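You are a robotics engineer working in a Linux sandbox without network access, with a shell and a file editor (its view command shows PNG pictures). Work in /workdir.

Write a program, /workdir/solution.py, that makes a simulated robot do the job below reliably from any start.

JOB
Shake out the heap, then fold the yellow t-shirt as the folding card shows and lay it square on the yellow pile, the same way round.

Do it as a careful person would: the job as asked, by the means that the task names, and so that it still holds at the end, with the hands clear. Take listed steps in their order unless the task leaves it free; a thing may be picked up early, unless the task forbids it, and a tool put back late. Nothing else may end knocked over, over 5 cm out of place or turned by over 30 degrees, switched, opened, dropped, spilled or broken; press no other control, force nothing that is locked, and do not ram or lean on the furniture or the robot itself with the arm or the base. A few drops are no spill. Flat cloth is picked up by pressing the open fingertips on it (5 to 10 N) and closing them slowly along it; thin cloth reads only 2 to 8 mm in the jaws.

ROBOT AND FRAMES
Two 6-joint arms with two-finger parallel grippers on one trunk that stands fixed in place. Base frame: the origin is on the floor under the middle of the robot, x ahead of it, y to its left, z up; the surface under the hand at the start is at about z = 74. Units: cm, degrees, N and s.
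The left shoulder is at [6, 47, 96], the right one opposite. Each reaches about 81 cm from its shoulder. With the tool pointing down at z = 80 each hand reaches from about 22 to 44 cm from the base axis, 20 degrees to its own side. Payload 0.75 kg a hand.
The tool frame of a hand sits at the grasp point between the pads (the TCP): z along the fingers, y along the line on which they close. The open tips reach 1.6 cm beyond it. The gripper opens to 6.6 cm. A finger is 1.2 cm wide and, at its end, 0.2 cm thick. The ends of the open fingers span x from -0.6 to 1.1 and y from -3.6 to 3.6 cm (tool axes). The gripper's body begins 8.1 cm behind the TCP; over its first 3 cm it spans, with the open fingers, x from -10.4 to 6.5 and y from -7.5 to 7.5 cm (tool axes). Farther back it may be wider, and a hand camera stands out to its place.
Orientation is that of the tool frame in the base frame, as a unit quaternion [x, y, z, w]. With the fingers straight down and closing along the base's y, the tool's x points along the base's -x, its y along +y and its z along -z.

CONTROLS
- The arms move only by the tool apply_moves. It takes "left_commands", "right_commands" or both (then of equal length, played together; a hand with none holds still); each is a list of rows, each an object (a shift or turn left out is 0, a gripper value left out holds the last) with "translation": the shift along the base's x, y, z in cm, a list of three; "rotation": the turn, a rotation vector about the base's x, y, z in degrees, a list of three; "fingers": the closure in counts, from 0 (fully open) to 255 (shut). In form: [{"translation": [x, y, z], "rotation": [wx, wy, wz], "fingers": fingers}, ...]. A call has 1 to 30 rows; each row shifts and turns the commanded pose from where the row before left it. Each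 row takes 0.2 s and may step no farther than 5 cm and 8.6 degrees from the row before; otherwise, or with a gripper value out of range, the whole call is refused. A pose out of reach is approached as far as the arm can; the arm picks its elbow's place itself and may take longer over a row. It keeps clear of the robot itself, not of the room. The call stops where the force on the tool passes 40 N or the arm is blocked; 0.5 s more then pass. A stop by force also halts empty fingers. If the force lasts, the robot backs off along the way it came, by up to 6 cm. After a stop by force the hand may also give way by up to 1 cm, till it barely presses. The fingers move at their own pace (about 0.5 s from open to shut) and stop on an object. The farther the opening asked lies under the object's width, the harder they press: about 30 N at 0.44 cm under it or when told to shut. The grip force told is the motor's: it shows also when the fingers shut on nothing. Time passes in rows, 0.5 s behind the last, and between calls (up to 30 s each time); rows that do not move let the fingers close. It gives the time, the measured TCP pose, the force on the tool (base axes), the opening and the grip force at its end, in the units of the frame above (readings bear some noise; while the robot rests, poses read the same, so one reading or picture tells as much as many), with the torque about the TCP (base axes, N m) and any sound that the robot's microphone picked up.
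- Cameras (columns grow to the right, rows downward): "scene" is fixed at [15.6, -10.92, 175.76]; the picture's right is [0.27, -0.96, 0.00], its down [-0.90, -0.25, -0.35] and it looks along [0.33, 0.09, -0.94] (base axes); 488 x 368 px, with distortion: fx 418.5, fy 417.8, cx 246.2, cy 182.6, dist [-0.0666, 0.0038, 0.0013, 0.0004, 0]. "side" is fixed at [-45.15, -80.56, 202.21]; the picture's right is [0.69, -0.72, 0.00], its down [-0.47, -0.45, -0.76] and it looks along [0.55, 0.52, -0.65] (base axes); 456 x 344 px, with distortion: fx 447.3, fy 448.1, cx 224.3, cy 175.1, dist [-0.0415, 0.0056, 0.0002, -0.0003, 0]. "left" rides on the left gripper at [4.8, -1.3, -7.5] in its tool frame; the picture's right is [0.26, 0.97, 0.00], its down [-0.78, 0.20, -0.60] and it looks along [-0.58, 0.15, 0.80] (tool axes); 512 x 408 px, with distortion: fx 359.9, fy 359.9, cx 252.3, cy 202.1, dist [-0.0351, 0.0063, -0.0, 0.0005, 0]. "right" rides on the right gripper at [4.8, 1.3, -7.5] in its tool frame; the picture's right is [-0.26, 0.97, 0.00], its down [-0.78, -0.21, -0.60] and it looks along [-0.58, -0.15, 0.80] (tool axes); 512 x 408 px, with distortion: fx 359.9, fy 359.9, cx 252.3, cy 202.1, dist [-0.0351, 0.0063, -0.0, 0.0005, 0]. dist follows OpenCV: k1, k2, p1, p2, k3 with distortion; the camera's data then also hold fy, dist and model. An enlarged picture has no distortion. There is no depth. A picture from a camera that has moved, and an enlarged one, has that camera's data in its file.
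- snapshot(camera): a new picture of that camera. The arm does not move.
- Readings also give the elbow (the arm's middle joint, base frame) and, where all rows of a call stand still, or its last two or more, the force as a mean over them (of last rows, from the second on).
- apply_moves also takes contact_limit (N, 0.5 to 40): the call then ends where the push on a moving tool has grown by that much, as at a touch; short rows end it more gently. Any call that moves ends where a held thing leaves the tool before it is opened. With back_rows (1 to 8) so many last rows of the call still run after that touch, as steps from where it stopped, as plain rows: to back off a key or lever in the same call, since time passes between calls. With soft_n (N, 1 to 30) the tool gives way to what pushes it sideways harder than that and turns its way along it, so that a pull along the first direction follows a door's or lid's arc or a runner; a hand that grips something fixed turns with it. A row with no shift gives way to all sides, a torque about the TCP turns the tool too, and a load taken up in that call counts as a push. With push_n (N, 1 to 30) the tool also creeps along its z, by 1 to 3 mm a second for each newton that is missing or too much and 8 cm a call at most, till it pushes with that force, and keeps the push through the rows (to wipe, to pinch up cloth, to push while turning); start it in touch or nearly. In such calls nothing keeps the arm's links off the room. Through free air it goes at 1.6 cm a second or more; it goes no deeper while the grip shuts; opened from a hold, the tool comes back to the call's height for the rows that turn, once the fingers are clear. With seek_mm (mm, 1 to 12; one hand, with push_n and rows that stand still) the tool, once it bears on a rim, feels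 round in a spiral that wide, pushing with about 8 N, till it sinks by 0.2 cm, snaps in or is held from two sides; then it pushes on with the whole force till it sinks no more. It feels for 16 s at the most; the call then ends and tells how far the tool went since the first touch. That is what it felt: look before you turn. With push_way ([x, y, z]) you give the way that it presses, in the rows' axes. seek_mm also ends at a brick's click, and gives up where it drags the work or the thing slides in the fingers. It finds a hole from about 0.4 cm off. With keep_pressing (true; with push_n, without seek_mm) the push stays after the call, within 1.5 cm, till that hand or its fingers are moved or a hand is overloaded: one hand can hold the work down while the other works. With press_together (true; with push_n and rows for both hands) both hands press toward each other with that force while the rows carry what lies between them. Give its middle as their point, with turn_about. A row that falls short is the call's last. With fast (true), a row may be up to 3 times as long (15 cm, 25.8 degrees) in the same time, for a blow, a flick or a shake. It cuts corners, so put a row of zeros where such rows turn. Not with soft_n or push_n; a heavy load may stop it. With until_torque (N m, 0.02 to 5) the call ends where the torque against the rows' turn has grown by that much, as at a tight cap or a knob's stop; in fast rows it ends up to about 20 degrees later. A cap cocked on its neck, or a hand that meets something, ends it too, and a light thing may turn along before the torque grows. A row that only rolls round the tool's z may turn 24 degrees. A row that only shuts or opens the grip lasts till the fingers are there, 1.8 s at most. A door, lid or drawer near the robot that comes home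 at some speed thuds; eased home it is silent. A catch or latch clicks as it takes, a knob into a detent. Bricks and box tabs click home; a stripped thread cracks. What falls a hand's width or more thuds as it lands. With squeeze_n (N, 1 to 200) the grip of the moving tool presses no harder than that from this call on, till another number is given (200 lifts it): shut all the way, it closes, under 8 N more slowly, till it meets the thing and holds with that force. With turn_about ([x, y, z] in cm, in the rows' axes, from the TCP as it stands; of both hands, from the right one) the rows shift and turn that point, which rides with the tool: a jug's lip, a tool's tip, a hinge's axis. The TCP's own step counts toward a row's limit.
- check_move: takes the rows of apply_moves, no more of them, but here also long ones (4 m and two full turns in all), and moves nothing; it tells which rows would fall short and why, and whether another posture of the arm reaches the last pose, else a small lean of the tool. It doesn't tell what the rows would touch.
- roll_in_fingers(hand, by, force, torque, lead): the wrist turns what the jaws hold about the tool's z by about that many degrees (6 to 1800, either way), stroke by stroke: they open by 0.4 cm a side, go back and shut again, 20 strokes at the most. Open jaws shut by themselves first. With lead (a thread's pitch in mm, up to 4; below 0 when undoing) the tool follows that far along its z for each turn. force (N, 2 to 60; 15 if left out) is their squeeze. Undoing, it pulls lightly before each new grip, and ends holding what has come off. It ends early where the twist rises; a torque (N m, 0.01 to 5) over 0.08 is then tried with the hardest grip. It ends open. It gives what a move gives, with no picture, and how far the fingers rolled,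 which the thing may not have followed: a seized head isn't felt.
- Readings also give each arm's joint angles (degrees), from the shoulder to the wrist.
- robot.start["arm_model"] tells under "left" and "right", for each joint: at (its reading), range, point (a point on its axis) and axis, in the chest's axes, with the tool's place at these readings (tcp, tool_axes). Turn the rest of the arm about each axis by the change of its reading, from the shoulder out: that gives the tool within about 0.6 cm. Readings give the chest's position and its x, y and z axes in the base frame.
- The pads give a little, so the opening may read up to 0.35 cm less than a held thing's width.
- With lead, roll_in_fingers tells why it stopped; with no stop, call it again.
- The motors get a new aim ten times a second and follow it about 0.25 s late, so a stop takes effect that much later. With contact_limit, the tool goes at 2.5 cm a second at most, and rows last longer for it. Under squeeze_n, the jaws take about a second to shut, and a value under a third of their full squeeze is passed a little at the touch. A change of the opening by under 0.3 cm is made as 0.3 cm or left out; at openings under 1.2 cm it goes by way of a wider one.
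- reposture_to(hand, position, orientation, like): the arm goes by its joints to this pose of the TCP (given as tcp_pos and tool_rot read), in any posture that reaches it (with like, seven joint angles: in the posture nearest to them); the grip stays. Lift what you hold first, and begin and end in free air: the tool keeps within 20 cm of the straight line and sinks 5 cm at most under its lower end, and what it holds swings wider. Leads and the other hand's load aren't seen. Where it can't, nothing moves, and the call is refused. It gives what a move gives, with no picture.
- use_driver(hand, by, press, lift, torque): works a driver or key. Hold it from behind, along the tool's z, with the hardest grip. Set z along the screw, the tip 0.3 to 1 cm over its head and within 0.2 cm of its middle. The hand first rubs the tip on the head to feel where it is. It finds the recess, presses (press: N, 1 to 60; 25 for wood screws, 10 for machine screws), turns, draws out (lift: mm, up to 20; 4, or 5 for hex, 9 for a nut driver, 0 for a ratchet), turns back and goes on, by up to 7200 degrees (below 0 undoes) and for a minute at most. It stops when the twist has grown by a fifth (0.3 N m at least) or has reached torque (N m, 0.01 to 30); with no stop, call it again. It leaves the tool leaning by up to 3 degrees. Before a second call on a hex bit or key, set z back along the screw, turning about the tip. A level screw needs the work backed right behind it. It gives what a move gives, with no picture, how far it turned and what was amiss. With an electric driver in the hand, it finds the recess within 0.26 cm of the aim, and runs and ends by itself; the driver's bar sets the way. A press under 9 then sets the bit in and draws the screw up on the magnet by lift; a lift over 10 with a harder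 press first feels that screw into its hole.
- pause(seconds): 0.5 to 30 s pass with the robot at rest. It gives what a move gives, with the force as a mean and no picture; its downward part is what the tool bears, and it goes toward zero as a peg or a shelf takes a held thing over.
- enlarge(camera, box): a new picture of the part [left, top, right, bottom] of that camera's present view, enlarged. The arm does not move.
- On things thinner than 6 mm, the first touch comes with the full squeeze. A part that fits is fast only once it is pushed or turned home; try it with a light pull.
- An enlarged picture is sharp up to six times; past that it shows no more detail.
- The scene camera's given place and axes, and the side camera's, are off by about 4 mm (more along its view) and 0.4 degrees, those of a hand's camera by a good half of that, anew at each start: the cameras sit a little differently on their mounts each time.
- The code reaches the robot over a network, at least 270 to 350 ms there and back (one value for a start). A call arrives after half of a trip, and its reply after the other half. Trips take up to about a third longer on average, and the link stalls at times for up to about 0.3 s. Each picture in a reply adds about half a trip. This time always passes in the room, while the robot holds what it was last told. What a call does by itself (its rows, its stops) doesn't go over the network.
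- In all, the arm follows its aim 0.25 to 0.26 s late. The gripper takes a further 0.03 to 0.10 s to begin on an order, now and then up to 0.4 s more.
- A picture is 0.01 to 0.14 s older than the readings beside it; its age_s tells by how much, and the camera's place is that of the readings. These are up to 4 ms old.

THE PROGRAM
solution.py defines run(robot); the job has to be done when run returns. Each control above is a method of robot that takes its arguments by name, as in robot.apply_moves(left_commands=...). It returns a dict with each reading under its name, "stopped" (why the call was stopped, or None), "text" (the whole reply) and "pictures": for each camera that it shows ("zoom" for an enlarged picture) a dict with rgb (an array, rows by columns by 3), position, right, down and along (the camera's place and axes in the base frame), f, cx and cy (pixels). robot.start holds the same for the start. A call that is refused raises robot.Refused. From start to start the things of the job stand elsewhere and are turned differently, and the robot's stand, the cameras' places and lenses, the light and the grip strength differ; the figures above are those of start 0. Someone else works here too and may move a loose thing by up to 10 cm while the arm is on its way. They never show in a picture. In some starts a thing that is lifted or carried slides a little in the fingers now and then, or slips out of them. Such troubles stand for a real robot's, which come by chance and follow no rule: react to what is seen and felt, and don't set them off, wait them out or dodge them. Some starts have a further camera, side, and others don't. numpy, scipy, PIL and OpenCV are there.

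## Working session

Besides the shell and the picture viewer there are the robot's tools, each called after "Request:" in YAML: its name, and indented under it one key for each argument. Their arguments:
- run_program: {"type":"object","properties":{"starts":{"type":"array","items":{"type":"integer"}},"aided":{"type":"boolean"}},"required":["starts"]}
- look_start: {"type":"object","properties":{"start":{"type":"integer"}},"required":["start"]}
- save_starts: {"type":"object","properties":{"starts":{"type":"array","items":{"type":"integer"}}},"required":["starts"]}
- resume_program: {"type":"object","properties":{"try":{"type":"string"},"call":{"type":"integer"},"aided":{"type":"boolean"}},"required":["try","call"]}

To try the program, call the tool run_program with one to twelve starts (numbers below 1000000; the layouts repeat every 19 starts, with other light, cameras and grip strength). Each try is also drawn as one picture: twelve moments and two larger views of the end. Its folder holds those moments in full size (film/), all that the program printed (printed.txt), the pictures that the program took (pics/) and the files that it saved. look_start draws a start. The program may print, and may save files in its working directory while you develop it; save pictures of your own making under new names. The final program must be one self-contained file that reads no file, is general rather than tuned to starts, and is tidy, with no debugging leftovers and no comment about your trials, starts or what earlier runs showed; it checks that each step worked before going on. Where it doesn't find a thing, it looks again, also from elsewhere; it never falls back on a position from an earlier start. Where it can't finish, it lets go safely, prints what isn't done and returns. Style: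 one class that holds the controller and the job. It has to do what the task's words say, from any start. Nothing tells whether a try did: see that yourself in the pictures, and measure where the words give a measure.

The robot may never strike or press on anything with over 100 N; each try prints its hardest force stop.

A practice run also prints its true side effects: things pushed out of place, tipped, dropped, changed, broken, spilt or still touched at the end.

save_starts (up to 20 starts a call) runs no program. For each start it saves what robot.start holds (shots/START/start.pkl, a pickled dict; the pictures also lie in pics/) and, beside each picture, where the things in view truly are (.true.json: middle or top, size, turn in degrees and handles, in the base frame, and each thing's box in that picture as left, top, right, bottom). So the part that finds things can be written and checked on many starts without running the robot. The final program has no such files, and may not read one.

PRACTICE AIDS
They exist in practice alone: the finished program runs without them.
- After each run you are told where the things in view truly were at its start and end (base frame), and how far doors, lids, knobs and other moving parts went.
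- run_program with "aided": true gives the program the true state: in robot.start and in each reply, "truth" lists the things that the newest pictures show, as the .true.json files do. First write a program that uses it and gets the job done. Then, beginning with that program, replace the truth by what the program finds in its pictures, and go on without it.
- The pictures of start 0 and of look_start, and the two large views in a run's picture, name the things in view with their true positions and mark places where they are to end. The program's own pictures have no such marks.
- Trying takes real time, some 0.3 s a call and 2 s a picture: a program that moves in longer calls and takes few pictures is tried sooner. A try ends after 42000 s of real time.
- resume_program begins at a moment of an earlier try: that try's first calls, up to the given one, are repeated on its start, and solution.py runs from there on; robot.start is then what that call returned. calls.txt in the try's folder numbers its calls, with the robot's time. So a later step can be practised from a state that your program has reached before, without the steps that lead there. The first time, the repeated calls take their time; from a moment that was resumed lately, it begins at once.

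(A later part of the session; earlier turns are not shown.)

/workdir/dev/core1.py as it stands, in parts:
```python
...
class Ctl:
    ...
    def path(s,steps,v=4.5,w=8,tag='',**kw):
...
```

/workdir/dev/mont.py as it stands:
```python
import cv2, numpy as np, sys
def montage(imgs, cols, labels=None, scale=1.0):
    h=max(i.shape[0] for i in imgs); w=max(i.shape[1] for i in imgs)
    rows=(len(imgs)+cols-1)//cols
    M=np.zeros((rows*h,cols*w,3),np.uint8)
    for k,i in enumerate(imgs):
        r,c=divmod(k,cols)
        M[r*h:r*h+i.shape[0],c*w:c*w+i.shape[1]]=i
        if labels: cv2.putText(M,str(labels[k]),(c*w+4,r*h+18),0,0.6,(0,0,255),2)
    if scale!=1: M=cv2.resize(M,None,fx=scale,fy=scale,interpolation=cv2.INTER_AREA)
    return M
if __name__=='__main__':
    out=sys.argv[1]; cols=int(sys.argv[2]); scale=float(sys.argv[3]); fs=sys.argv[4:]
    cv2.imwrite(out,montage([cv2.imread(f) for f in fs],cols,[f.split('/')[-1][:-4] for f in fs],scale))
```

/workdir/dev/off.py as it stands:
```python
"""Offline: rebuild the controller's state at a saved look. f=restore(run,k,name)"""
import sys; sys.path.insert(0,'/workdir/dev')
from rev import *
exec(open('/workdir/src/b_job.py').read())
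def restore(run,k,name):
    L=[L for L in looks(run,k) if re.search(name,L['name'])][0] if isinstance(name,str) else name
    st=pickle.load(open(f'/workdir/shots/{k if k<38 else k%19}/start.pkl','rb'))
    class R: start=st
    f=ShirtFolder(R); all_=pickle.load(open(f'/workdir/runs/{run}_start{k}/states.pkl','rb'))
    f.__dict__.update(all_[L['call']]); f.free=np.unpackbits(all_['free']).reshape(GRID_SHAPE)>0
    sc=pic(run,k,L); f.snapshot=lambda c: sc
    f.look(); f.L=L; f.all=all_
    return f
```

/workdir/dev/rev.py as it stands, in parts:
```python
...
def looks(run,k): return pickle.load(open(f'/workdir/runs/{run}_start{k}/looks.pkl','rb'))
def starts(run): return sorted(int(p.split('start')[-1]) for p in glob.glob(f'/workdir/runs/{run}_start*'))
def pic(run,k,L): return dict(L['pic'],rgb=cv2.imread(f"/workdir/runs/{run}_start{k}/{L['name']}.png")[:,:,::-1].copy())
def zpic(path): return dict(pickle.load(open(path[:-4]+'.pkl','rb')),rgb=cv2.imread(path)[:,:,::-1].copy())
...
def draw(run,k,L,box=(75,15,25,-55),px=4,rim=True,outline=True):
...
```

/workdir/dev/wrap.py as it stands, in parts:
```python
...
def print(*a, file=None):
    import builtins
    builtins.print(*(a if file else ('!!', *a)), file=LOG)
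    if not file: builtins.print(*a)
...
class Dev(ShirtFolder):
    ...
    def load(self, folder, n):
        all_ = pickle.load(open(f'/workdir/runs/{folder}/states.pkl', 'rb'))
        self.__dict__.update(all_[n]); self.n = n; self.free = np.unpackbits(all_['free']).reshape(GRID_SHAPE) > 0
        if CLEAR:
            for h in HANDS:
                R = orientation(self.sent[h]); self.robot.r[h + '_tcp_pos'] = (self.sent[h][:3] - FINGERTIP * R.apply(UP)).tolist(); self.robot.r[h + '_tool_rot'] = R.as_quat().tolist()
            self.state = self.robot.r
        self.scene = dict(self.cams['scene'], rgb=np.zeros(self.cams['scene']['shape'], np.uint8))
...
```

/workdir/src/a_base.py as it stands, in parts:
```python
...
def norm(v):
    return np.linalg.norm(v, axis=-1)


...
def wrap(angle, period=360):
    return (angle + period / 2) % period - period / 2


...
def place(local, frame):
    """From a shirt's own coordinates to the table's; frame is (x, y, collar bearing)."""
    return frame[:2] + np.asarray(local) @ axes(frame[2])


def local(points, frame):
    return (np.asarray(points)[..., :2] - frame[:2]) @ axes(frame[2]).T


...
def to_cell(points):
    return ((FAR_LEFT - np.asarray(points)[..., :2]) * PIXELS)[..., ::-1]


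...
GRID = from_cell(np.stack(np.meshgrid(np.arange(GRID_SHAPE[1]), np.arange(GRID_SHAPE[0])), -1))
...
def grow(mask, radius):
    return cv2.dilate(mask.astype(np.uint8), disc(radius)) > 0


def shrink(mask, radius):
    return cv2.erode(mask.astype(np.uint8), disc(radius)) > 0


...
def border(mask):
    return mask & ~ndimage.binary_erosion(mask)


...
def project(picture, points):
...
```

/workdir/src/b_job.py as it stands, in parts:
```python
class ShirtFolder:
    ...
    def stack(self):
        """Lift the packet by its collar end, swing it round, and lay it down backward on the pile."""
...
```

```bash
cd /workdir; cat tmp/cs.py | cut -c1-260; cat tmp/fc.py | cut -c1-260; python - <<'E'
import sys; sys.path.insert(0,'/workdir/dev')
from rev import *
for L in looks('042',46):
    if 'stack' in L['name'] or 'fetch' in L['name']:
        print(L['name'],L['pile'],[(t['name'],{k:t[k] for k in t if k not in('box','name')}) for t in L['truth'] if 'yellow' in t['name'] and t['name']!='yellow t-shirt'])
E
```

```text
import sys; sys.path.insert(0,'/workdir/dev')
from off import *
for run in ('039','040','041'):
    for k in starts(run):
        LL=looks(run,k)
        for i,L in enumerate(LL):
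            if L['name'].endswith('_stack') and (not LL[i+1:i+2] or not LL[i+1]['name'].endswith('_stack')):
                prev=[M for M in LL[:i] if not M['name'].endswith('_stack')][-1]
                f=restore(run,k,prev); f.held=set(); f.look(); f.print_spot=None; f.pile_top=PILE_TOP+2.5
                sc=pic(run,k,L); f.snapshot=lambda c: sc
                try: f.check_stack(); r='OK '+str(f.print_spot.round(1))
                except RuntimeError as e: r=str(e)
                c=cloth_in(f.view)&(norm(GRID-f.pile[:2])<24)
                m=[m for m in np.arange(0,4,.2) if not shrink(c&~f.pile_cover(m),0.4).any()][:1]
                print(run,k,r,'margin',np.round(m,1))
# side camera fill
s=pickle.load(open('/workdir/shots/7/start.pkl','rb'))
class R: start=s
f=ShirtFolder(R); f.snapshot=lambda c: s['pictures'][c]
f.pile=np.array([52.7,39.7,-10]); f.look(); print(f.pile); f.bring_in_side_camera(); print(f.side_shift); f.look()
o=f.view.rgb[:,:,::-1].copy(); o[border(f.shirt)]=(255,0,0); o2=np.dstack([f.view.wood*90,f.view.yellow*255,f.view.yellow*255]).astype(np.uint8)
cv2.imwrite('/workdir/tmp/a.png',np.hstack([o,o2]))
import sys; sys.path.insert(0,'/workdir/dev')
from off import *
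ims=[];lab=[]
for run in ('039','040','041'):
    for k in starts(run):
        LL=looks(run,k)
        for i,L in enumerate(LL):
            if L['name'].endswith('_stack') and not LL[i+1:i+2] or L['name'].endswith('_stack') and not LL[i+1]['name'].endswith('_stack'):
                prev=[M for M in LL[:i] if not M['name'].endswith('_stack')][-1]
                pile=prev['pile']; p=pic(run,k,L)
                t=[t for t in L['truth'] if t['name']=='folded yellow t-shirt']
                z=PILE_TOP+2
                box=(pile[0]+22,pile[0]-22,pile[1]+22,pile[1]-22)
                o,c=ortho(p,box,8,z)
                cv2.polylines(o,[c(place(np.array([(1,1),(1,-1),(-1,-1),(-1,1)])*FOLDED_HALF,pile))],True,(0,255,0),1)
                v=top_view(p,z); pr=v.purple&(norm(GRID-pile[:2])<16)
                big=largest(pr); 
                print(run,k,L['name'],pile.round(1),[(x['centre'],x['yaw']) for x in t][-1:], 'print',big.sum()/25,pr.sum()/25,local(GRID[big].mean(0),pile).round(1) if big.any() else None,'top',L['T']['top_z'])
                ims.append(o); lab.append(f'{run} {k}')
cv2.imwrite('/workdir/tmp/a.png',montage(ims,5,lab,1))
v15_fetch_pile [45.36171761 21.39272198  0.        ] []
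v16_fetch_pile [38.9118643 20.7778414  6.5      ] []
v17_stack [38.9118643 20.7778414  6.5      ] []
v18_stack [38.9118643 20.7778414  6.5      ] []
```

```bash
cd /workdir; cat > tmp/ev.py <<'E'
"""Stacks against their piles, by the truth: python tmp/ev.py RUN,RUN"""
import sys; sys.path.insert(0,'/workdir/dev')
from rev import *
for run in sys.argv[1].split(','):
  for k in starts(run):
    LL=looks(run,k)
    for i,L in enumerate(LL):
        if L['name'].endswith('_stack') and not LL[i-1]['name'].endswith('_stack'):
            pile=LL[i-1]['pile']; src='est'
            for M in LL[i::-1][:3]:
                t=[t for t in M['truth'] or [] if t['name'].startswith('folded yellow')]
                if t and norm(np.array(t[-1]['centre'][:2])-pile[:2])<2: src=f"true {np.round(local(t[-1]['centre'],pile),1)} {wrap(t[-1].get('yaw',0)-pile[2],90):.0f}"; break
            T=L['T']; c=local(np.array(T['corners']),pile); u,v=c.T
            left,right,top,bot=np.sort(u)[2:],np.sort(u)[:2],np.sort(v)[2:],np.sort(v)[:2]
            print(run,k,L['name'][:3],'left',(left-10.4).round(1),'right',(-right-10.4).round(1),'collar',(top-11.6).round(1),'fold',(-bot-12.2).round(1),'neck',local(T['neck'],pile).round(1),'top',T['top_z'],'cz',T['centre'][2],src)
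E
python tmp/ev.py 040,041,042; python - <<'E'
import sys; sys.path.insert(0,'/workdir/dev')
from rev import *
print([{k:t[k] for k in t if k!='box'} for t in looks('042',46)[0]['truth']])
E
```

```text
040 22 v20 left [-23.2 -22.4] right [26.6 25.7] collar [-9.4 -4.8] fold [ 0.1 -3.1] neck [-36.3  -2.1] top 78.6 cz 75.5 est
040 27 v24 left [-25.4 -23.4] right [29.1 27.7] collar [-2.5  3. ] fold [ -7.8 -11.8] neck [-39.2   4.7] top 79.4 cz 75.4 true [0.3 1. ] 2
041 21 v15 left [0.5 1.5] right [-1.  -1.4] collar [-4.5 -3.5] fold [ 1.8 -1.3] neck [0.2 9.5] top 82.2 cz 79.6 est
041 29 v16 left [1.8 2. ] right [-1.9 -3.3] collar [-2.4 -1.2] fold [-0.3 -1.4] neck [1.8 8.9] top 82.2 cz 79.6 est
041 30 v22 left [-23.5 -20.7] right [24.6 24.4] collar [-7.3 -1.2] fold [-2.7 -5.2] neck [-34.   -3.3] top 79.7 cz 75.5 est
041 33 v18 left [-26.5 -22.2] right [28.  25.1] collar [-6.2 -5.3] fold [ 0.8 -6.4] neck [-36.8  -0.3] top 79.0 cz 75.4 est
041 34 v15 left [-1.5  0.1] right [ 2.1 -1.9] collar [-3.1 -0.1] fold [ 0.9 -2.3] neck [1.1 9.6] top 81.7 cz 79.4 est
041 37 v23 left [-0.5  1.3] right [-0.3 -2.3] collar [-4.2  0. ] fold [-0.8 -1.2] neck [ 0.5 10. ] top 83.1 cz 79.7 est
042 41 v17 left [-1.1 -1.1] right [0.3 0.1] collar [-2.5 -2.1] fold [-0.1 -0.4] neck [-1.1  9.4] top 82.5 cz 79.6 est
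042 46 v17 left [-1.2  1.3] right [-2.1 -2.5] collar [-1.3 -0.5] fold [-0.9 -2.5] neck [2.  8.3] top 82.9 cz 79.8 est
042 50 v17 left [-1.9  1.2] right [ 0.7 -1.9] collar [-2.2  0.7] fold [-1.1 -2.3] neck [1.5 9.8] top 82.5 cz 79.7 est
042 55 v25 left [0.8 1. ] right [-1.4 -3.3] collar [-1.3  0.3] fold [-1.1 -2.6] neck [-0.   9.3] top 82.5 cz 79.6 est
042 56 v21 left [-0.5  0.2] right [-0.6 -1.6] collar [-2.9  0.4] fold [ 0.4 -2.3] neck [-0.4 10.5] top 82.3 cz 79.5 est
[{'name': 'yellow t-shirt', 'centre': [35.3, -5.7, 77.5], 'corners': [[25.1, 0.4, 74.3], [36.9, -15.0, 79.9], [44.6, -8.5, 77.1], [37.0, 6.6, 74.5]], 'top_z': 84.3, 'own_corners': [[36.0, -12.1, 74.1], [32.9, -5.9, 74.1], [39.3, 4.2, 74.1], [39.7, -4.4, 74.1]], 'lies_open': 0.17, 'neck': [37.8, -4.7, 81.6]}, {'name': 'amethyst box', 'centre': [28.5, -57.8, 75.7], 'size': [6.2, 4.6, 3.4], 'yaw': -85.0, 'tilt': 0, 'foot_top_z': [74.0, 77.4]}, {'name': 'brown carton left bottom flap', 'centre': [30.0, -73.5, 74.8], 'handles': [[27.3, -75.7, 74.9]], 'moves': 'turns', 'axis': [0.0, -1.0, 0.03], 'pivot': [33.6, -73.5, 74.8], 'now': 0.0, 'shut_open': [90.0, 0.0]}, {'name': 'brown carton front bottom flap', 'centre': [29.6, -77.0, 74.2], 'handles': [[26.9, -73.6, 74.2]], 'moves': 'turns', 'axis': [0.0, 1.0, 0.0], 'pivot': [33.2, -77.0, 74.2], 'now': 0.0, 'shut_open': [90.0, 0.0]}, {'name': 'pyrite box', 'centre': [37.7, -57.8, 75.7], 'size': [6.2, 4.6, 3.4], 'yaw': -93.0, 'tilt': 0, 'foot_top_z': [74.0, 77.4]}, {'name': 'malachite box', 'centre': [28.5, -47.6, 75.7], 'size': [6.2, 4.6, 3.4], 'yaw': -96.0, 'tilt': 0, 'foot_top_z': [74.0, 77.4]}, {'name': 'brown carton left wall', 'centre': [38.0, -73.5, 74.8], 'moves': 'turns', 'axis': [-1.0, 0.0, 0.0], 'pivot': [38.0, -80.5, 74.9], 'now': 2.0, 'shut_open': [90.0,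 0.0]}, {'name': 'azurite box', 'centre': [37.7, -47.6, 75.7], 'size': [6.2, 4.6, 3.4], 'yaw': -83.0, 'tilt': 0, 'foot_top_z': [74.0, 77.4]}, {'name': 'brown carton back bottom flap', 'centre': [29.7, -91.0, 75.1], 'handles': [[26.9, -94.4, 75.1]], 'moves': 'turns', 'axis': [0.0, -1.0, 0.0], 'pivot': [33.2, -91.0, 75.1], 'now': 0.0, 'shut_open': [90.0, 0.0]}, {'name': 'brown carton back wall', 'centre': [38.0, -91.0, 75.1], 'moves': 'turns', 'axis': [-1.0, 0.0, 0.0], 'pivot': [38.0, -101.5, 74.9], 'now': 178.0, 'shut_open': [90.0, 0.0]}]
```

```bash
cd /workdir; cat > tmp/so.py <<'E'
"""Stack close-ups, turned square to the pile: python tmp/so.py RUN,RUN [z]"""
import sys; sys.path.insert(0,'/workdir/dev')
from rev import *
ims=[];lab=[]; z=float(sys.argv[2]) if len(sys.argv)>2 else 79.6; px=int(os.environ.get('PX',11))
U,V=np.meshgrid(np.arange(16,-16,-1/px),np.arange(17,-17,-1/px))
def warp(p,pile,z):
    P=place(np.dstack([U,V]),pile); uv=project(p,np.dstack([P,np.full(U.shape,z)])).astype(np.float32)
    return cv2.remap(p['rgb'],uv[...,0],uv[...,1],cv2.INTER_CUBIC)[:,:,::-1].copy()
c=lambda q:np.round((np.array([16,17])-np.asarray(q,float))*px).astype(np.int32)
for run in sys.argv[1].split(','):
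  for k in starts(run):
    LL=looks(run,k)
    for f in sorted(glob.glob(f'/workdir/runs/{run}_start{k}/z_stack*_scene.png')):
        n=int(re.search(r'stack(\d+)',f).group(1)); prev=[L for L in LL if L['call']<n and not L['name'].endswith('_stack')][-1]; L=[L for L in LL if L['call']>n][0]
        if L['T']['centre'][2]<78: continue
        pile=prev['pile']; o=warp(zpic(f),pile,z)
        cv2.polylines(o,[c(np.array([(1,1),(1,-1),(-1,-1),(-1,1)])*(10.4,12.2))],True,(0,255,0),1)
        for q in local(np.array(L['T']['corners']),pile): cv2.circle(o,tuple(c(q).tolist()),3,(0,0,255),1)
        if not ims:
            r=warp(pic(run,k,prev),pile,77.6); cv2.polylines(r,[c(np.array([(1,1),(1,-1),(-1,-1),(-1,1)])*(10.4,12.2))],True,(0,255,0),1); ims.append(r); lab.append('pile')
        ims.append(o); lab.append(f"{run} {k} top {L['T']['top_z']}")
cv2.imwrite('/workdir/tmp/a.png',montage(ims,int(os.environ.get('COLS',5)),lab,1)); print(len(ims))
E
python tmp/so.py 041,042
```

```text
11
```

View /workdir/tmp/a.png

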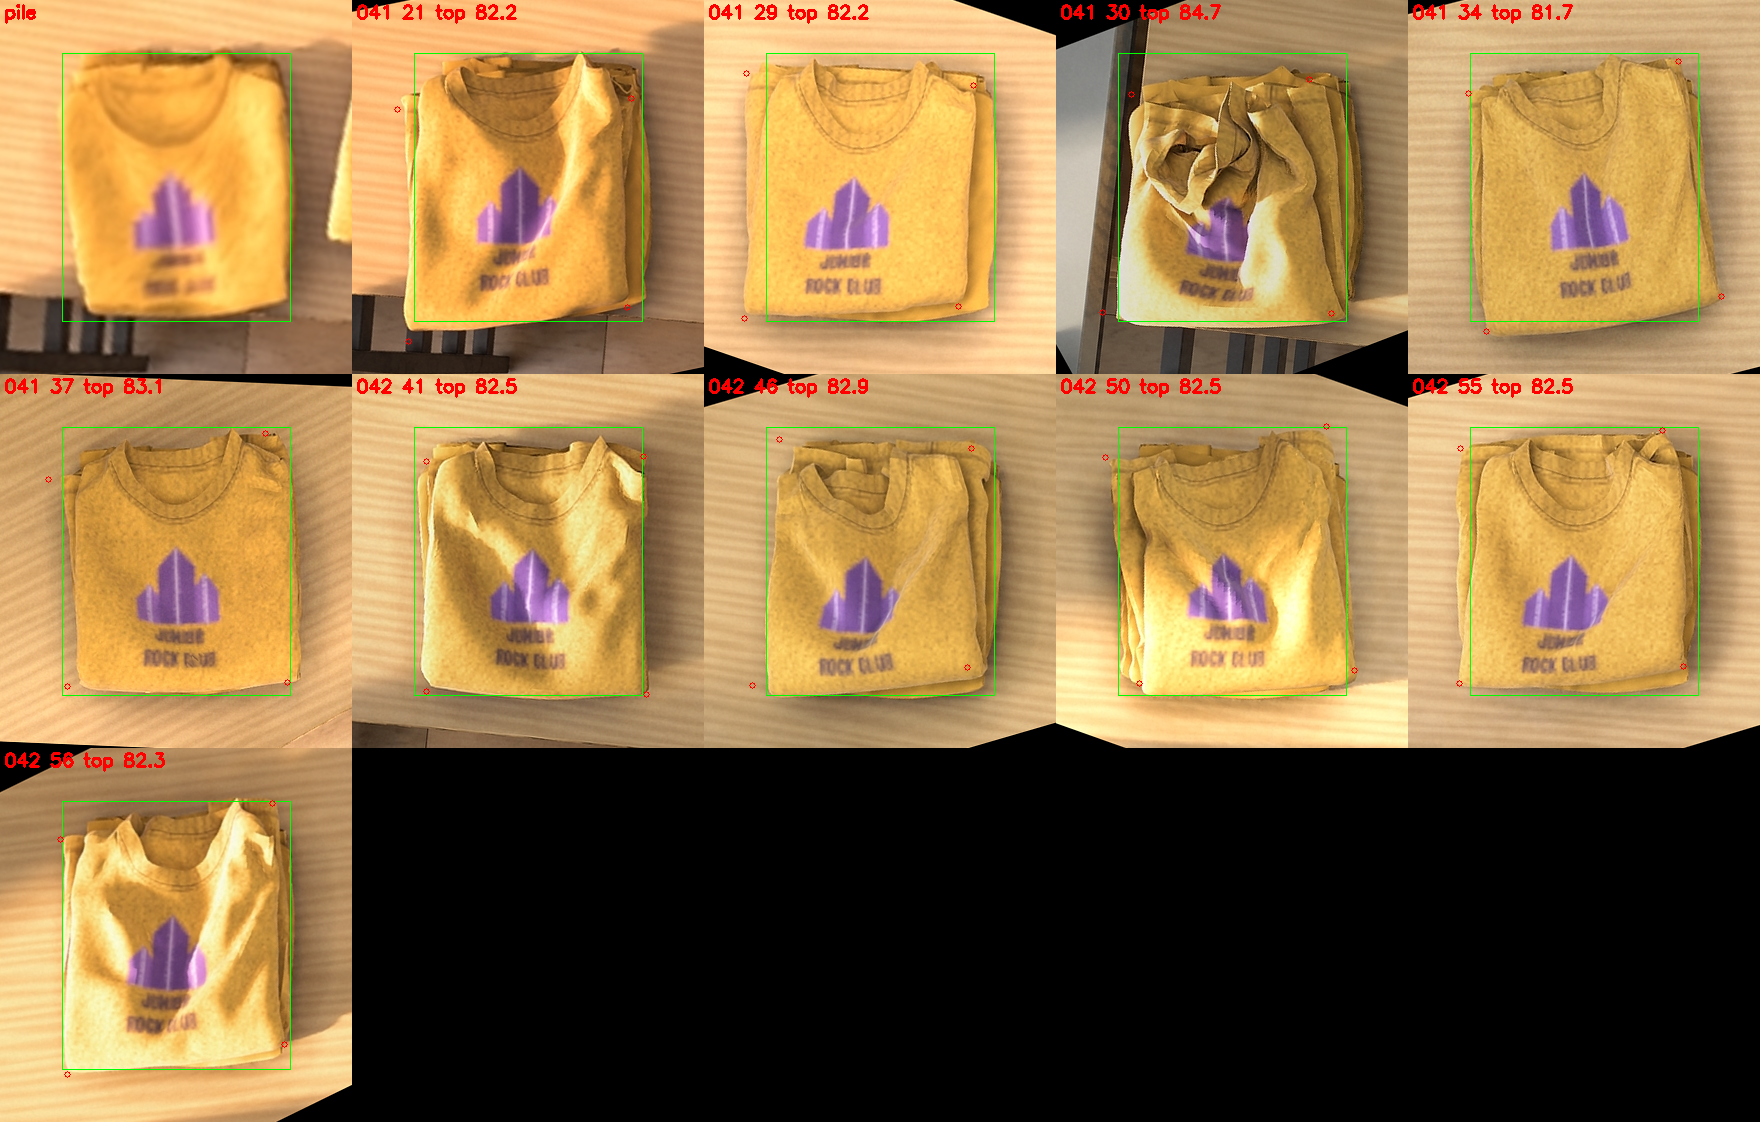

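```bash
cd /workdir; for k in 7 39 41 42 43 46 47 49 50 54 55 56; do echo $k $(grep -h "  errors\|side shift" runs/042_start$k/log.txt | sed 's/.*edge/edge/' | tr '\n' ' ') $(grep -h "  plan" runs/042_start$k/log.txt | head -3 | tr '\n' ' '); done; cat > tmp/fr.py <<'E'
import sys; sys.path.insert(0,'/workdir/dev')
from off import *
ims=[];lab=[]
run=sys.argv[1]
for k in map(int,sys.argv[2:]):
    f=restore(run,k,looks(run,k)[1]); m=glob.glob(f'runs/{run}_start{k}/mv02*.jpg')
    o=cv2.imread(m[0]) if m else f.view.rgb[:,:,::-1].copy()
    ob=grow(shrink(~f.free,1.0),1.0)&(GRID[...,0]>f.edge+4); o[border(ob)]=(0,0,255); o[:,int(to_cell([0,f.right_limit])[0])]=(0,255,0)
    for y in range(-70,61,10): cv2.putText(o,str(y),(int(to_cell([0,y])[0])-8,395),0,.4,(255,255,255),1)
    ims.append(o); lab.append(f'{k} {f.right_limit}')
cv2.imwrite('/workdir/tmp/a.png',montage(ims,2,lab,1))
E
python tmp/fr.py 042 7 43 54 50
```

```text
7 edge 30.0 right -10.799999999999997 side shift [-0.74579248 -0.95272698 0. ] right -12.400000000000006 plan [54.3, 2.1, -90.0] [35.1, 80.0] plan [54.3, 2.1, -90.0] [35.1, 80.0] plan [54.3, 2.1, -90.0] [35.1, 80.0]
39 edge 25.0 right -50.0 plan [38.5, -32.0, -90.0] [1.0, 64.0] plan [38.5, -29.0, -90.0] [4.0, 64.0] plan [38.5, -29.0, -90.0] [4.0, 64.0]
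41 edge 25.75 right -44.2 side shift [ 0.52122635 -0.6750724 0. ] right -45.2 plan [38.5, -28.4, -90.0] [4.6, 68.0] plan [38.5, -27.2, -90.0] [5.8, 68.0] plan [38.5, -27.2, -90.0] [5.8, 68.0]
42 edge 19.75 right -43.599999999999994 plan [36.8, -25.6, -90.0] [7.4, 58.8] plan [36.8, -25.6, -90.0] [7.4, 58.8] plan [36.8, -25.6, -90.0] [7.4, 58.8]
43 edge 24.75 right -27.799999999999997 side shift [-0.44463867 -0.9565753 0. ] right -27.799999999999997 plan [45.0, -13.3, -90.0] [19.7, 69.4] plan [45.0, -13.3, -90.0] [19.7, 69.4] plan [45.0, -13.3, -90.0] [19.7, 69.4]
46 edge 20.0 right -46.599999999999994 plan [38.5, -28.6, -90.0] [4.4, 69.2] plan [38.5, -28.6, -90.0] [4.4, 69.2] plan [38.5, -28.6, -90.0] [4.4, 69.2]
47 edge 29.25 right -53.8 plan [41.6, -34.2, -90.0] [-1.2, 76.0] plan [41.6, -29.0, -90.0] [4.0, 75.4] plan [41.6, -29.0, -90.0] [4.0, 75.4]
49 edge 24.5 right -58.400000000000006 plan [38.5, -31.7, -90.0] [1.3, 69.4] plan [38.5, -29.1, -90.0] [3.9, 68.4] plan [38.5, -29.1, -90.0] [3.9, 68.4]
50 edge 19.75 right -34.400000000000006 plan [38.6, -19.9, -90.0] [13.1, 60.6] plan [38.6, -19.9, -90.0] [13.1, 60.6] plan [38.6, -19.9, -90.0] [13.1, 60.6]
54 edge 25.25 right -38.400000000000006 plan [39.2, -23.0, -90.0] [10.0, 63.4] plan [39.2, -23.0, -90.0] [10.0, 63.4] plan [39.2, -23.0, -90.0] [10.0, 63.4]
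55 edge 20.5 right -44.2 plan [38.5, -26.2, -90.0] [6.8, 65.0] plan [38.5, -26.2, -90.0] [6.8, 65.0] plan [38.5, -26.2, -90.0] [6.8, 65.0]
56 edge 25.5 right -39.0 plan [39.2, -23.0, -90.0] [10.0, 69.0] plan [39.2, -23.0, -90.0] [10.0, 69.0] plan [39.2, -23.0, -90.0] [10.0, 69.0]
```

View /workdir/tmp/a.png

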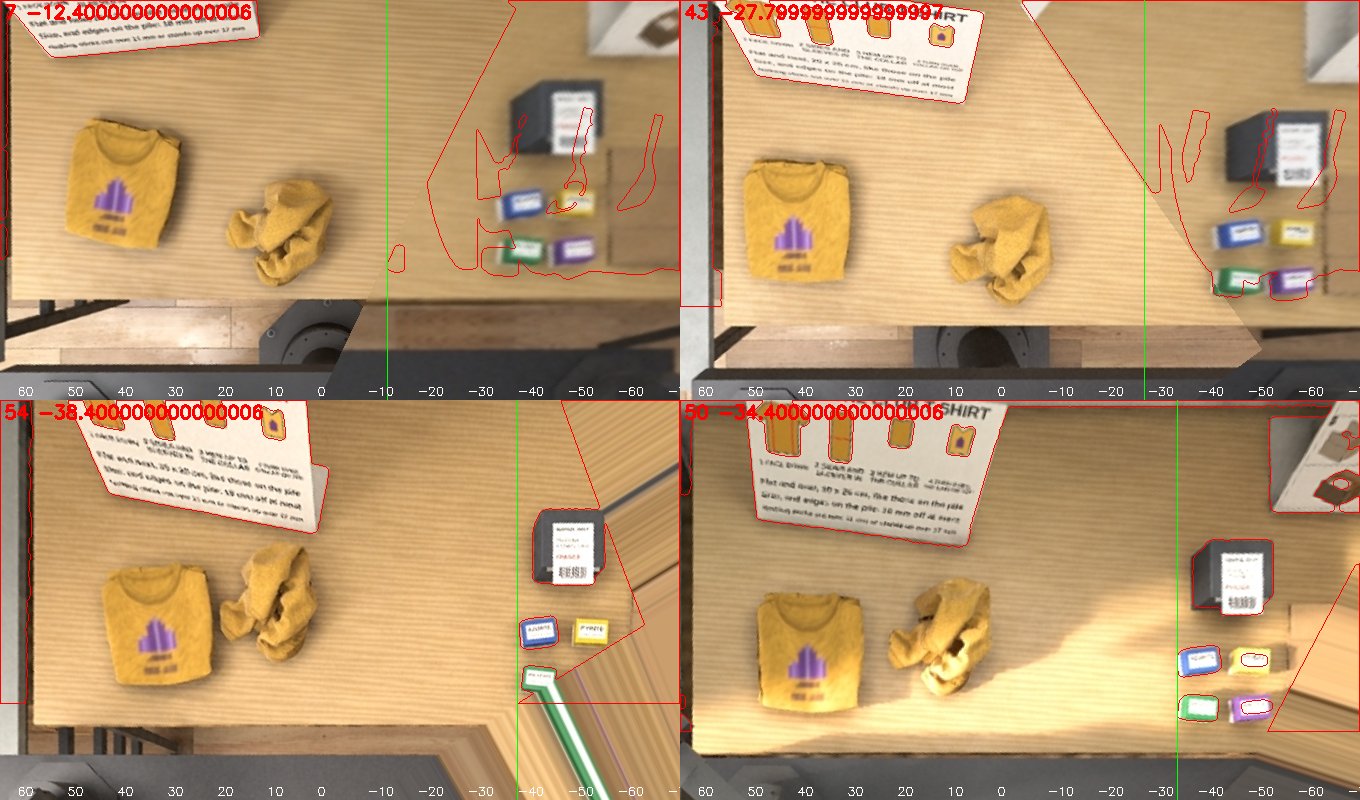

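```bash
cd /workdir; ls runs/042_start7/pics | head -50 | tr '\n' ' '; python - <<'E'
import sys,json; sys.path.insert(0,'/workdir/dev')
from rev import *
ims=[];lab=[]
for k in (7,43):
  for f in sorted(glob.glob(f'runs/042_start{k}/pics/*right.png'))[:4]:
    j=json.load(open(f[:-4]+'.json')) if os.path.exists(f[:-4]+'.json') else None
    print(f,j)
    ims.append(cv2.resize(cv2.imread(f),None,fx=.8,fy=.8)); lab.append(f[-14:])
cv2.imwrite('tmp/a.png',montage(ims,3,lab,1))
E
```

```text
000_left.json 000_left.png 000_right.json 000_right.png 000_scene.json 000_scene.png 000_side.json 000_side.png 002_scene.json 002_scene.png 004_zoom.json 004_zoom.png 007_zoom.json 007_zoom.png 009_zoom.json 009_zoom.png 011_zoom.json 011_zoom.png 014_zoom.json 014_zoom.png 016_zoom.json 016_zoom.png 019_zoom.json 019_zoom.png 021_zoom.json 021_zoom.png 024_zoom.json 024_zoom.png 026_zoom.json 026_zoom.png 029_zoom.json 029_zoom.png 031_zoom.json 031_zoom.png 035_zoom.json 035_zoom.png 037_zoom.json 037_zoom.png 040_zoom.json 040_zoom.png 043_zoom.json 043_zoom.png 045_zoom.json 045_zoom.png 047_zoom.json 047_zoom.png 050_zoom.json 050_zoom.png 052_zoom.json 052_zoom.png runs/042_start7/pics/000_right.png {'position': [23.16, -5.82, 113.66], 'right': [0.2488, 0.9684, -0.0216], 'down': [0.7826, -0.1879, 0.5935], 'along': [0.5706, -0.1646, -0.8046], 'f': 359.9, 'cx': 252.3, 'cy': 202.1, 'fy': 359.9, 'dist': [-0.0351, 0.0063, -0.0, 0.0005, 0], 'model': 'radial', 'age_s': 0.046}
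runs/042_start7/pics/066_right.png {'position': [21.75, -23.73, 112.34], 'right': [0.2586, 0.9651, -0.0416], 'down': [0.9001, -0.2251, 0.3732], 'along': [0.3508, -0.1339, -0.9269], 'f': 359.9, 'cx': 252.3, 'cy': 202.1, 'fy': 359.9, 'dist': [-0.0351, 0.0063, -0.0, 0.0005, 0], 'model': 'radial', 'age_s': 0.018}
runs/042_start7/pics/068_right.png {'position': [21.95, -38.32, 112.56], 'right': [0.2543, 0.9667, -0.0319], 'down': [0.8962, -0.223, 0.3836], 'along': [0.3637, -0.1261, -0.923], 'f': 359.9, 'cx': 252.3, 'cy': 202.1, 'fy': 359.9, 'dist': [-0.0351, 0.0063, -0.0, 0.0005, 0], 'model': 'radial', 'age_s': 0.047}
runs/042_start7/pics/070_right.png {'position': [21.61, -53.65, 112.41], 'right': [0.2538, 0.9669, -0.0286], 'down': [0.8972, -0.2244, 0.3803], 'along': [0.3612, -0.1222, -0.9244], 'f': 359.9, 'cx': 252.3, 'cy': 202.1, 'fy': 359.9, 'dist': [-0.0351, 0.0063, -0.0, 0.0005, 0], 'model': 'radial', 'age_s': 0.029}
runs/042_start43/pics/000_right.png {'position': [29.39, -7.8, 109.65], 'right': [0.2508, 0.9677, -0.0226], 'down': [0.7847, -0.1896, 0.59], 'along': [0.5667, -0.1656, -0.8071], 'f': 359.9, 'cx': 252.3, 'cy': 202.1, 'fy': 359.9, 'dist': [-0.0351, 0.0063, -0.0, 0.0005, 0], 'model': 'radial', 'age_s': 0.085}
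runs/042_start43/pics/063_right.png {'position': [22.0, -22.76, 112.12], 'right': [0.2605, 0.9642, -0.0488], 'down': [0.8987, -0.2237, 0.3774], 'along': [0.353, -0.1422, -0.9248], 'f': 359.9, 'cx': 252.3, 'cy': 202.1, 'fy': 359.9, 'dist': [-0.0351, 0.0063, -0.0, 0.0005, 0], 'model': 'radial', 'age_s': 0.092}
runs/042_start43/pics/065_right.png {'position': [22.34, -36.82, 112.63], 'right': [0.2594, 0.9653, -0.0306], 'down': [0.8958, -0.2287, 0.3812], 'along': [0.3609, -0.1263, -0.924], 'f': 359.9, 'cx': 252.3, 'cy': 202.1, 'fy': 359.9, 'dist': [-0.0351, 0.0063, -0.0, 0.0005, 0], 'model': 'radial', 'age_s': 0.087}
runs/042_start43/pics/067_right.png {'position': [21.86, -51.99, 112.81], 'right': [0.2579, 0.9656, -0.0321], 'down': [0.8965, -0.2268, 0.3806], 'along': [0.3603, -0.1269, -0.9242], 'f': 359.9, 'cx': 252.3, 'cy': 202.1, 'fy': 359.9, 'dist': [-0.0351, 0.0063, -0.0, 0.0005, 0], 'model': 'radial', 'age_s': 0.082}
```

View /workdir/tmp/a.png

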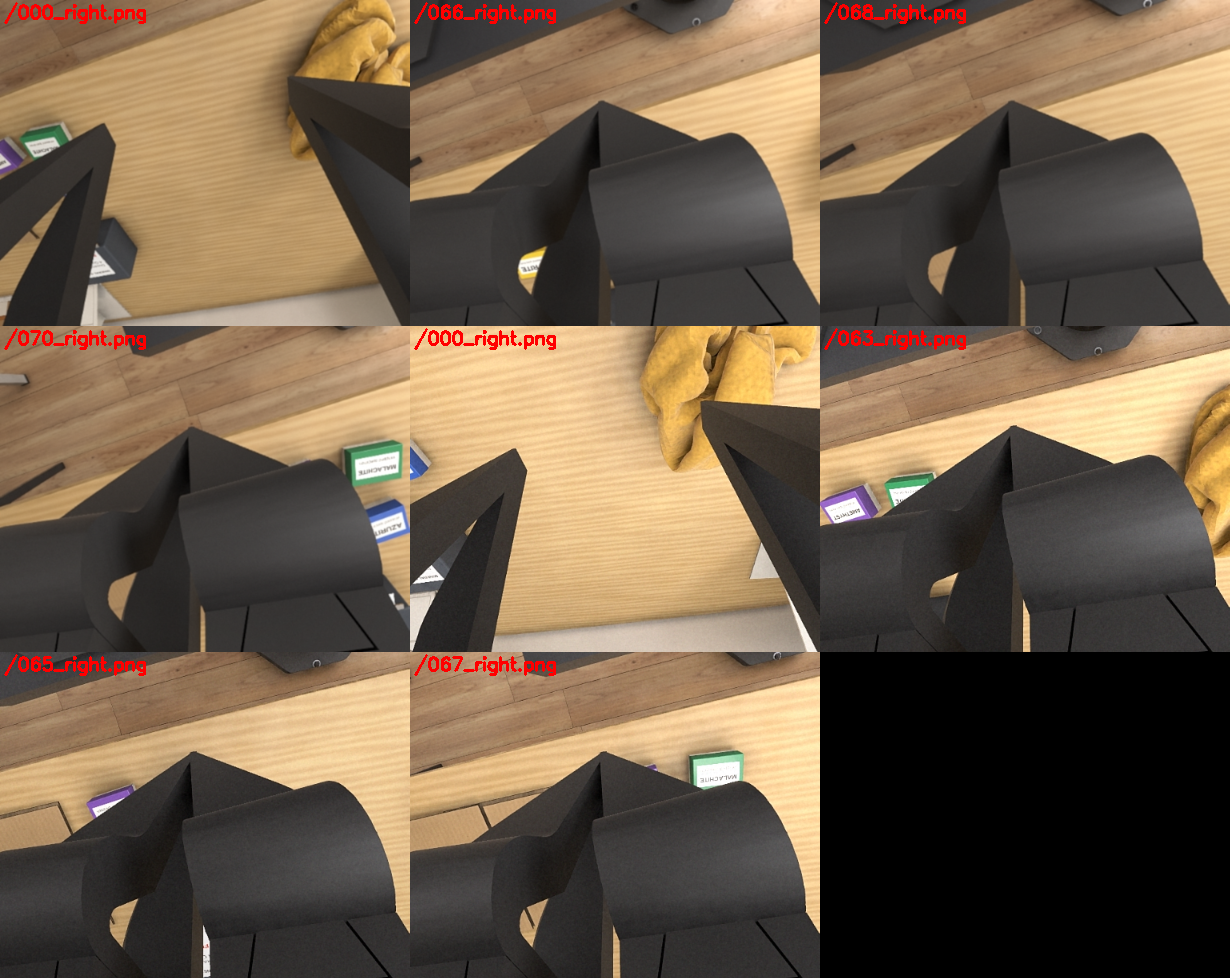

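```bash
cd /workdir; f() { grep -n "EXPECT $2" runs/042_start$1/log.txt | head -1 | cut -d: -f1; }; n=$(f 39 "the shirt slipped"); sed -n "$((n-16)),${n}p" runs/042_start39/log.txt | sed 's/left joints allow.*//; s/right joints allow.*//' | cut -c1-200; echo; n=$(f 39 "a hand did not"); sed -n "$((n-14)),${n}p" runs/042_start39/log.txt | sed 's/left joints allow.*//; s/right joints allow.*//' | cut -c1-260; echo;  n=$(f 42 "the shirt slipped"); sed -n "$((n-20)),${n}p" runs/042_start42/log.txt | sed 's/left joints allow.*//; s/right joints allow.*//' | cut -c1-200
```

```text
     r [42.1, -14.6, 140.9, 54.4, 51.6, 46.7] err [1.1, 0.4, -1.1] F [1.1, 0.4, 1.2] w 0.23 q [43, 0, 0, 47, 0, 57, -4]
[107] hang_and_trail 12r wall 1764 t 208.7  
     r [41.8, -14.5, 141.2, 54.9, 52.1, 46.6] err [0.8, 0.5, -0.8] F [2.1, 2.3, 2.5] w 0.23 q [43, 0, 0, 48, -1, 56, -4]
[108] hang_and_trail 25r wall 1878 t 214.6  
     r [39.8, -41.6, 89.2, -1.0, 0.7, 45.8] err [-0.2, -0.1, 0.2] F [1.7, 0.4, -0.5] w 0.21 q [11, 5, 0, 114, -1, 61, -34]
  look v13_hang_and_trail 109 T [[43.2, -12.8, 75.2], [36.3, 4.2, 74.3], [38.0, 5.1, 74.6], [41.5, -40.1, 89.0]] neck [31.2, -21.5, 75.6] open 0.34 top 90.0 pile [44.8, 25.9, 14.0]
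  pinch {'left': [34.4, 2.4, 74.0, 0.0, -0.0, -72.7]} [3.5]
[110] start 11r wall 1957 t 218.3  
     l [34.6, 2.8, 76.3, -1.0, -0.2, -72.8] err [0.2, 0.4, 0.2] F [0.8, 0.1, 0.6] w 3.51 q [58, 46, 0, 74, -1, 58, -14]
[111] start 6r push wall 2028 t 221.1  
     l [34.4, 2.4, 74.0, -1.0, -0.5, -72.5] err [0.2, 0.4, -0.5] F [-0.6, 2.0, 6.0] w 0.15 q [58, 48, 0, 73, -1, 55, -13]
  widths [0.15] {'left': [0.0, 0.0]} gap 46.8
== hang_and_drape call 111 wall 2028 t 221.1
[112] hang_and_drape 10r wall 2083 t 222.9 stopped in row 4 (left hand): the held thing left the tool; the commanded pose is now the measured one 
     l [35.4, 3.8, 81.2, -2.3, 1.3, -72.8] err [-10.7, -4.3, -42.8] F [0.1, 0.8, -2.0] w 0.0 q [57, 42, 0, 71, -1, 67, -15]
     r [39.9, -41.6, 90.2, -2.0, 0.6, 46.2] err [-5.9, 0.0, -33.8] F [0.6, -0.2, -2.2] w 0.21 q [11, 5, 0, 111, -1, 64, -34]
!! EXPECT the shirt slipped from the fingers

[110] start 11r wall 1957 t 218.3  
     l [34.6, 2.8, 76.3, -1.0, -0.2, -72.8] err [0.2, 0.4, 0.2] F [0.8, 0.1, 0.6] w 3.51 q [58, 46, 0, 74, -1, 58, -14]
[111] start 6r push wall 2028 t 221.1  
     l [34.4, 2.4, 74.0, -1.0, -0.5, -72.5] err [0.2, 0.4, -0.5] F [-0.6, 2.0, 6.0] w 0.15 q [58, 48, 0, 73, -1, 55, -13]
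  widths [0.15] {'left': [0.0, 0.0]} gap 46.8
== hang_and_drape call 111 wall 2028 t 221.1
[112] hang_and_drape 10r wall 2083 t 222.9 stopped in row 4 (left hand): the held thing left the tool; the commanded pose is now the measured one 
     l [35.4, 3.8, 81.2, -2.3, 1.3, -72.8] err [-10.7, -4.3, -42.8] F [0.1, 0.8, -2.0] w 0.0 q [57, 42, 0, 71, -1, 67, -15]
     r [39.9, -41.6, 90.2, -2.0, 0.6, 46.2] err [-5.9, 0.0, -33.8] F [0.6, -0.2, -2.2] w 0.21 q [11, 5, 0, 111, -1, 64, -34]
!! EXPECT the shirt slipped from the fingers
!! A step went wrong: the shirt slipped from the fingers.
== lay_aside call 112 wall 2083 t 222.9
[113] lay_aside 25r wall 2217 t 228.0  right hand out of reach, approached as far as the arm can: row 21 (row 21: the arm would meet the other arm; short by 3.3 cm and 0.0 degrees) | 
     r [39.1, -10.4, 89.2, 0.8, -0.9, 45.1] err [1.4, -13.5, 13.2] F [-1.2, -9.3, 6.8] w 0.21 q [50, 33, 0, 71, -4, 76, 6]
!! EXPECT a hand did not get where it was sent

  look v16_start 134 T [[26.3, 11.6, 76.7], [39.1, 1.1, 74.2], [19.5, -19.8, 75.6], [31.7, -15.2, 74.1]] neck [26.1, -34.4, 74.7] open 0.31 top 79.5 pile [38.3, 36.5, 5.0]
  sleeve None 0.05
  sleeve None 0.05
  pinch {'right': [39.0, 0.2, 74.0, 0.0, 0.0, 45.4]} [3.5]
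[135] start 11r wall 3267 t 294.3  
     r [39.0, -0.8, 76.0, 0.2, -0.1, 44.9] err [0.1, -1.0, -0.1] F [1.3, 0.4, 0.8] w 3.54 q [54, 55, 0, 56, 3, 67, 8]
[136] start 6r push wall 3380 t 297.1  
     r [39.1, 0.3, 74.5, 0.4, 0.2, 45.3] err [0.2, -0.9, -0.3] F [0.2, 0.8, 8.5] w 0.2 q [54, 58, 0, 53, 3, 67, 8]
  widths [0.2] {'right': [0.1, 0.1]} gap 18.4
== spread_out call 136 wall 3380 t 297.1
  plan [36.8, -25.6, -90.0] [7.4, 58.8]
[137] spread_out 12r wall 3499 t 300.6  
     l [48.4, 3.8, 129.4, 46.0, -47.0, -170.8] err [-0.2, -1.5, -1.7] F [0.9, -4.6, 1.0] w 0.53 q [46, 17, 0, 43, 1, 53, -125]
     r [46.5, -25.1, 136.7, 52.0, 29.5, 46.2] err [0.8, 0.7, -1.0] F [0.7, 2.6, 0.3] w 0.2 q [26, 0, 0, 46, 5, 73, -19]
[138] spread_out 12r wall 3579 t 304.1  
     l [48.5, 3.8, 129.3, 45.8, -46.6, -170.8] err [-0.1, -1.6, -1.8] F [-0.1, -2.3, -0.7] w 0.53 q [46, 18, 0, 41, 1, 54, -126]
     r [46.6, -25.2, 136.7, 52.2, 29.7, 46.4] err [0.9, 0.6, -1.0] F [0.7, 3.4, -0.4] w 0.2 q [25, -1, 0, 47, 6, 72, -20]
[139] spread_out 9r wall 3642 t 306.5 stopped in row 9 (left hand): the held thing left the tool; the commanded pose is now the measured one 
     l [55.7, 3.1, 123.2, 50.0, -43.8, -170.2] err [-0.1, -0.2, 0.1] F [0.9, 0.2, 1.3] w 0.0 q [42, 26, 0, 43, 1, 44, -129]
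     r [70.2, -25.4, 129.0, 79.8, 27.0, 46.0] err [0.6, -0.5, -0.7] F [-0.6, -1.4, -1.1] w 0.2 q [17, 24, 0, 47, 4, 23, -31]
!! EXPECT the shirt slipped from the fingers
```

```bash
cd /workdir; python - <<'E'
import sys; sys.path.insert(0,'/workdir/dev')
from rev import *
ims=[];lab=[]
for k,rng in ((54,range(2,14)),(39,range(7,19)),(42,range(12,24))):
    LL=looks('042',k)
    for i in rng:
        L=LL[i]; ims.append(draw('042',k,L,box=(75,15,35,-55),px=3.3,rim=False)); lab.append(f"{k} {L['name'][:3]} {L['name'][4:][-9:]}")
cv2.imwrite('tmp/a.png',montage(ims,6,lab,1))
E
```

```text
(no output)
```

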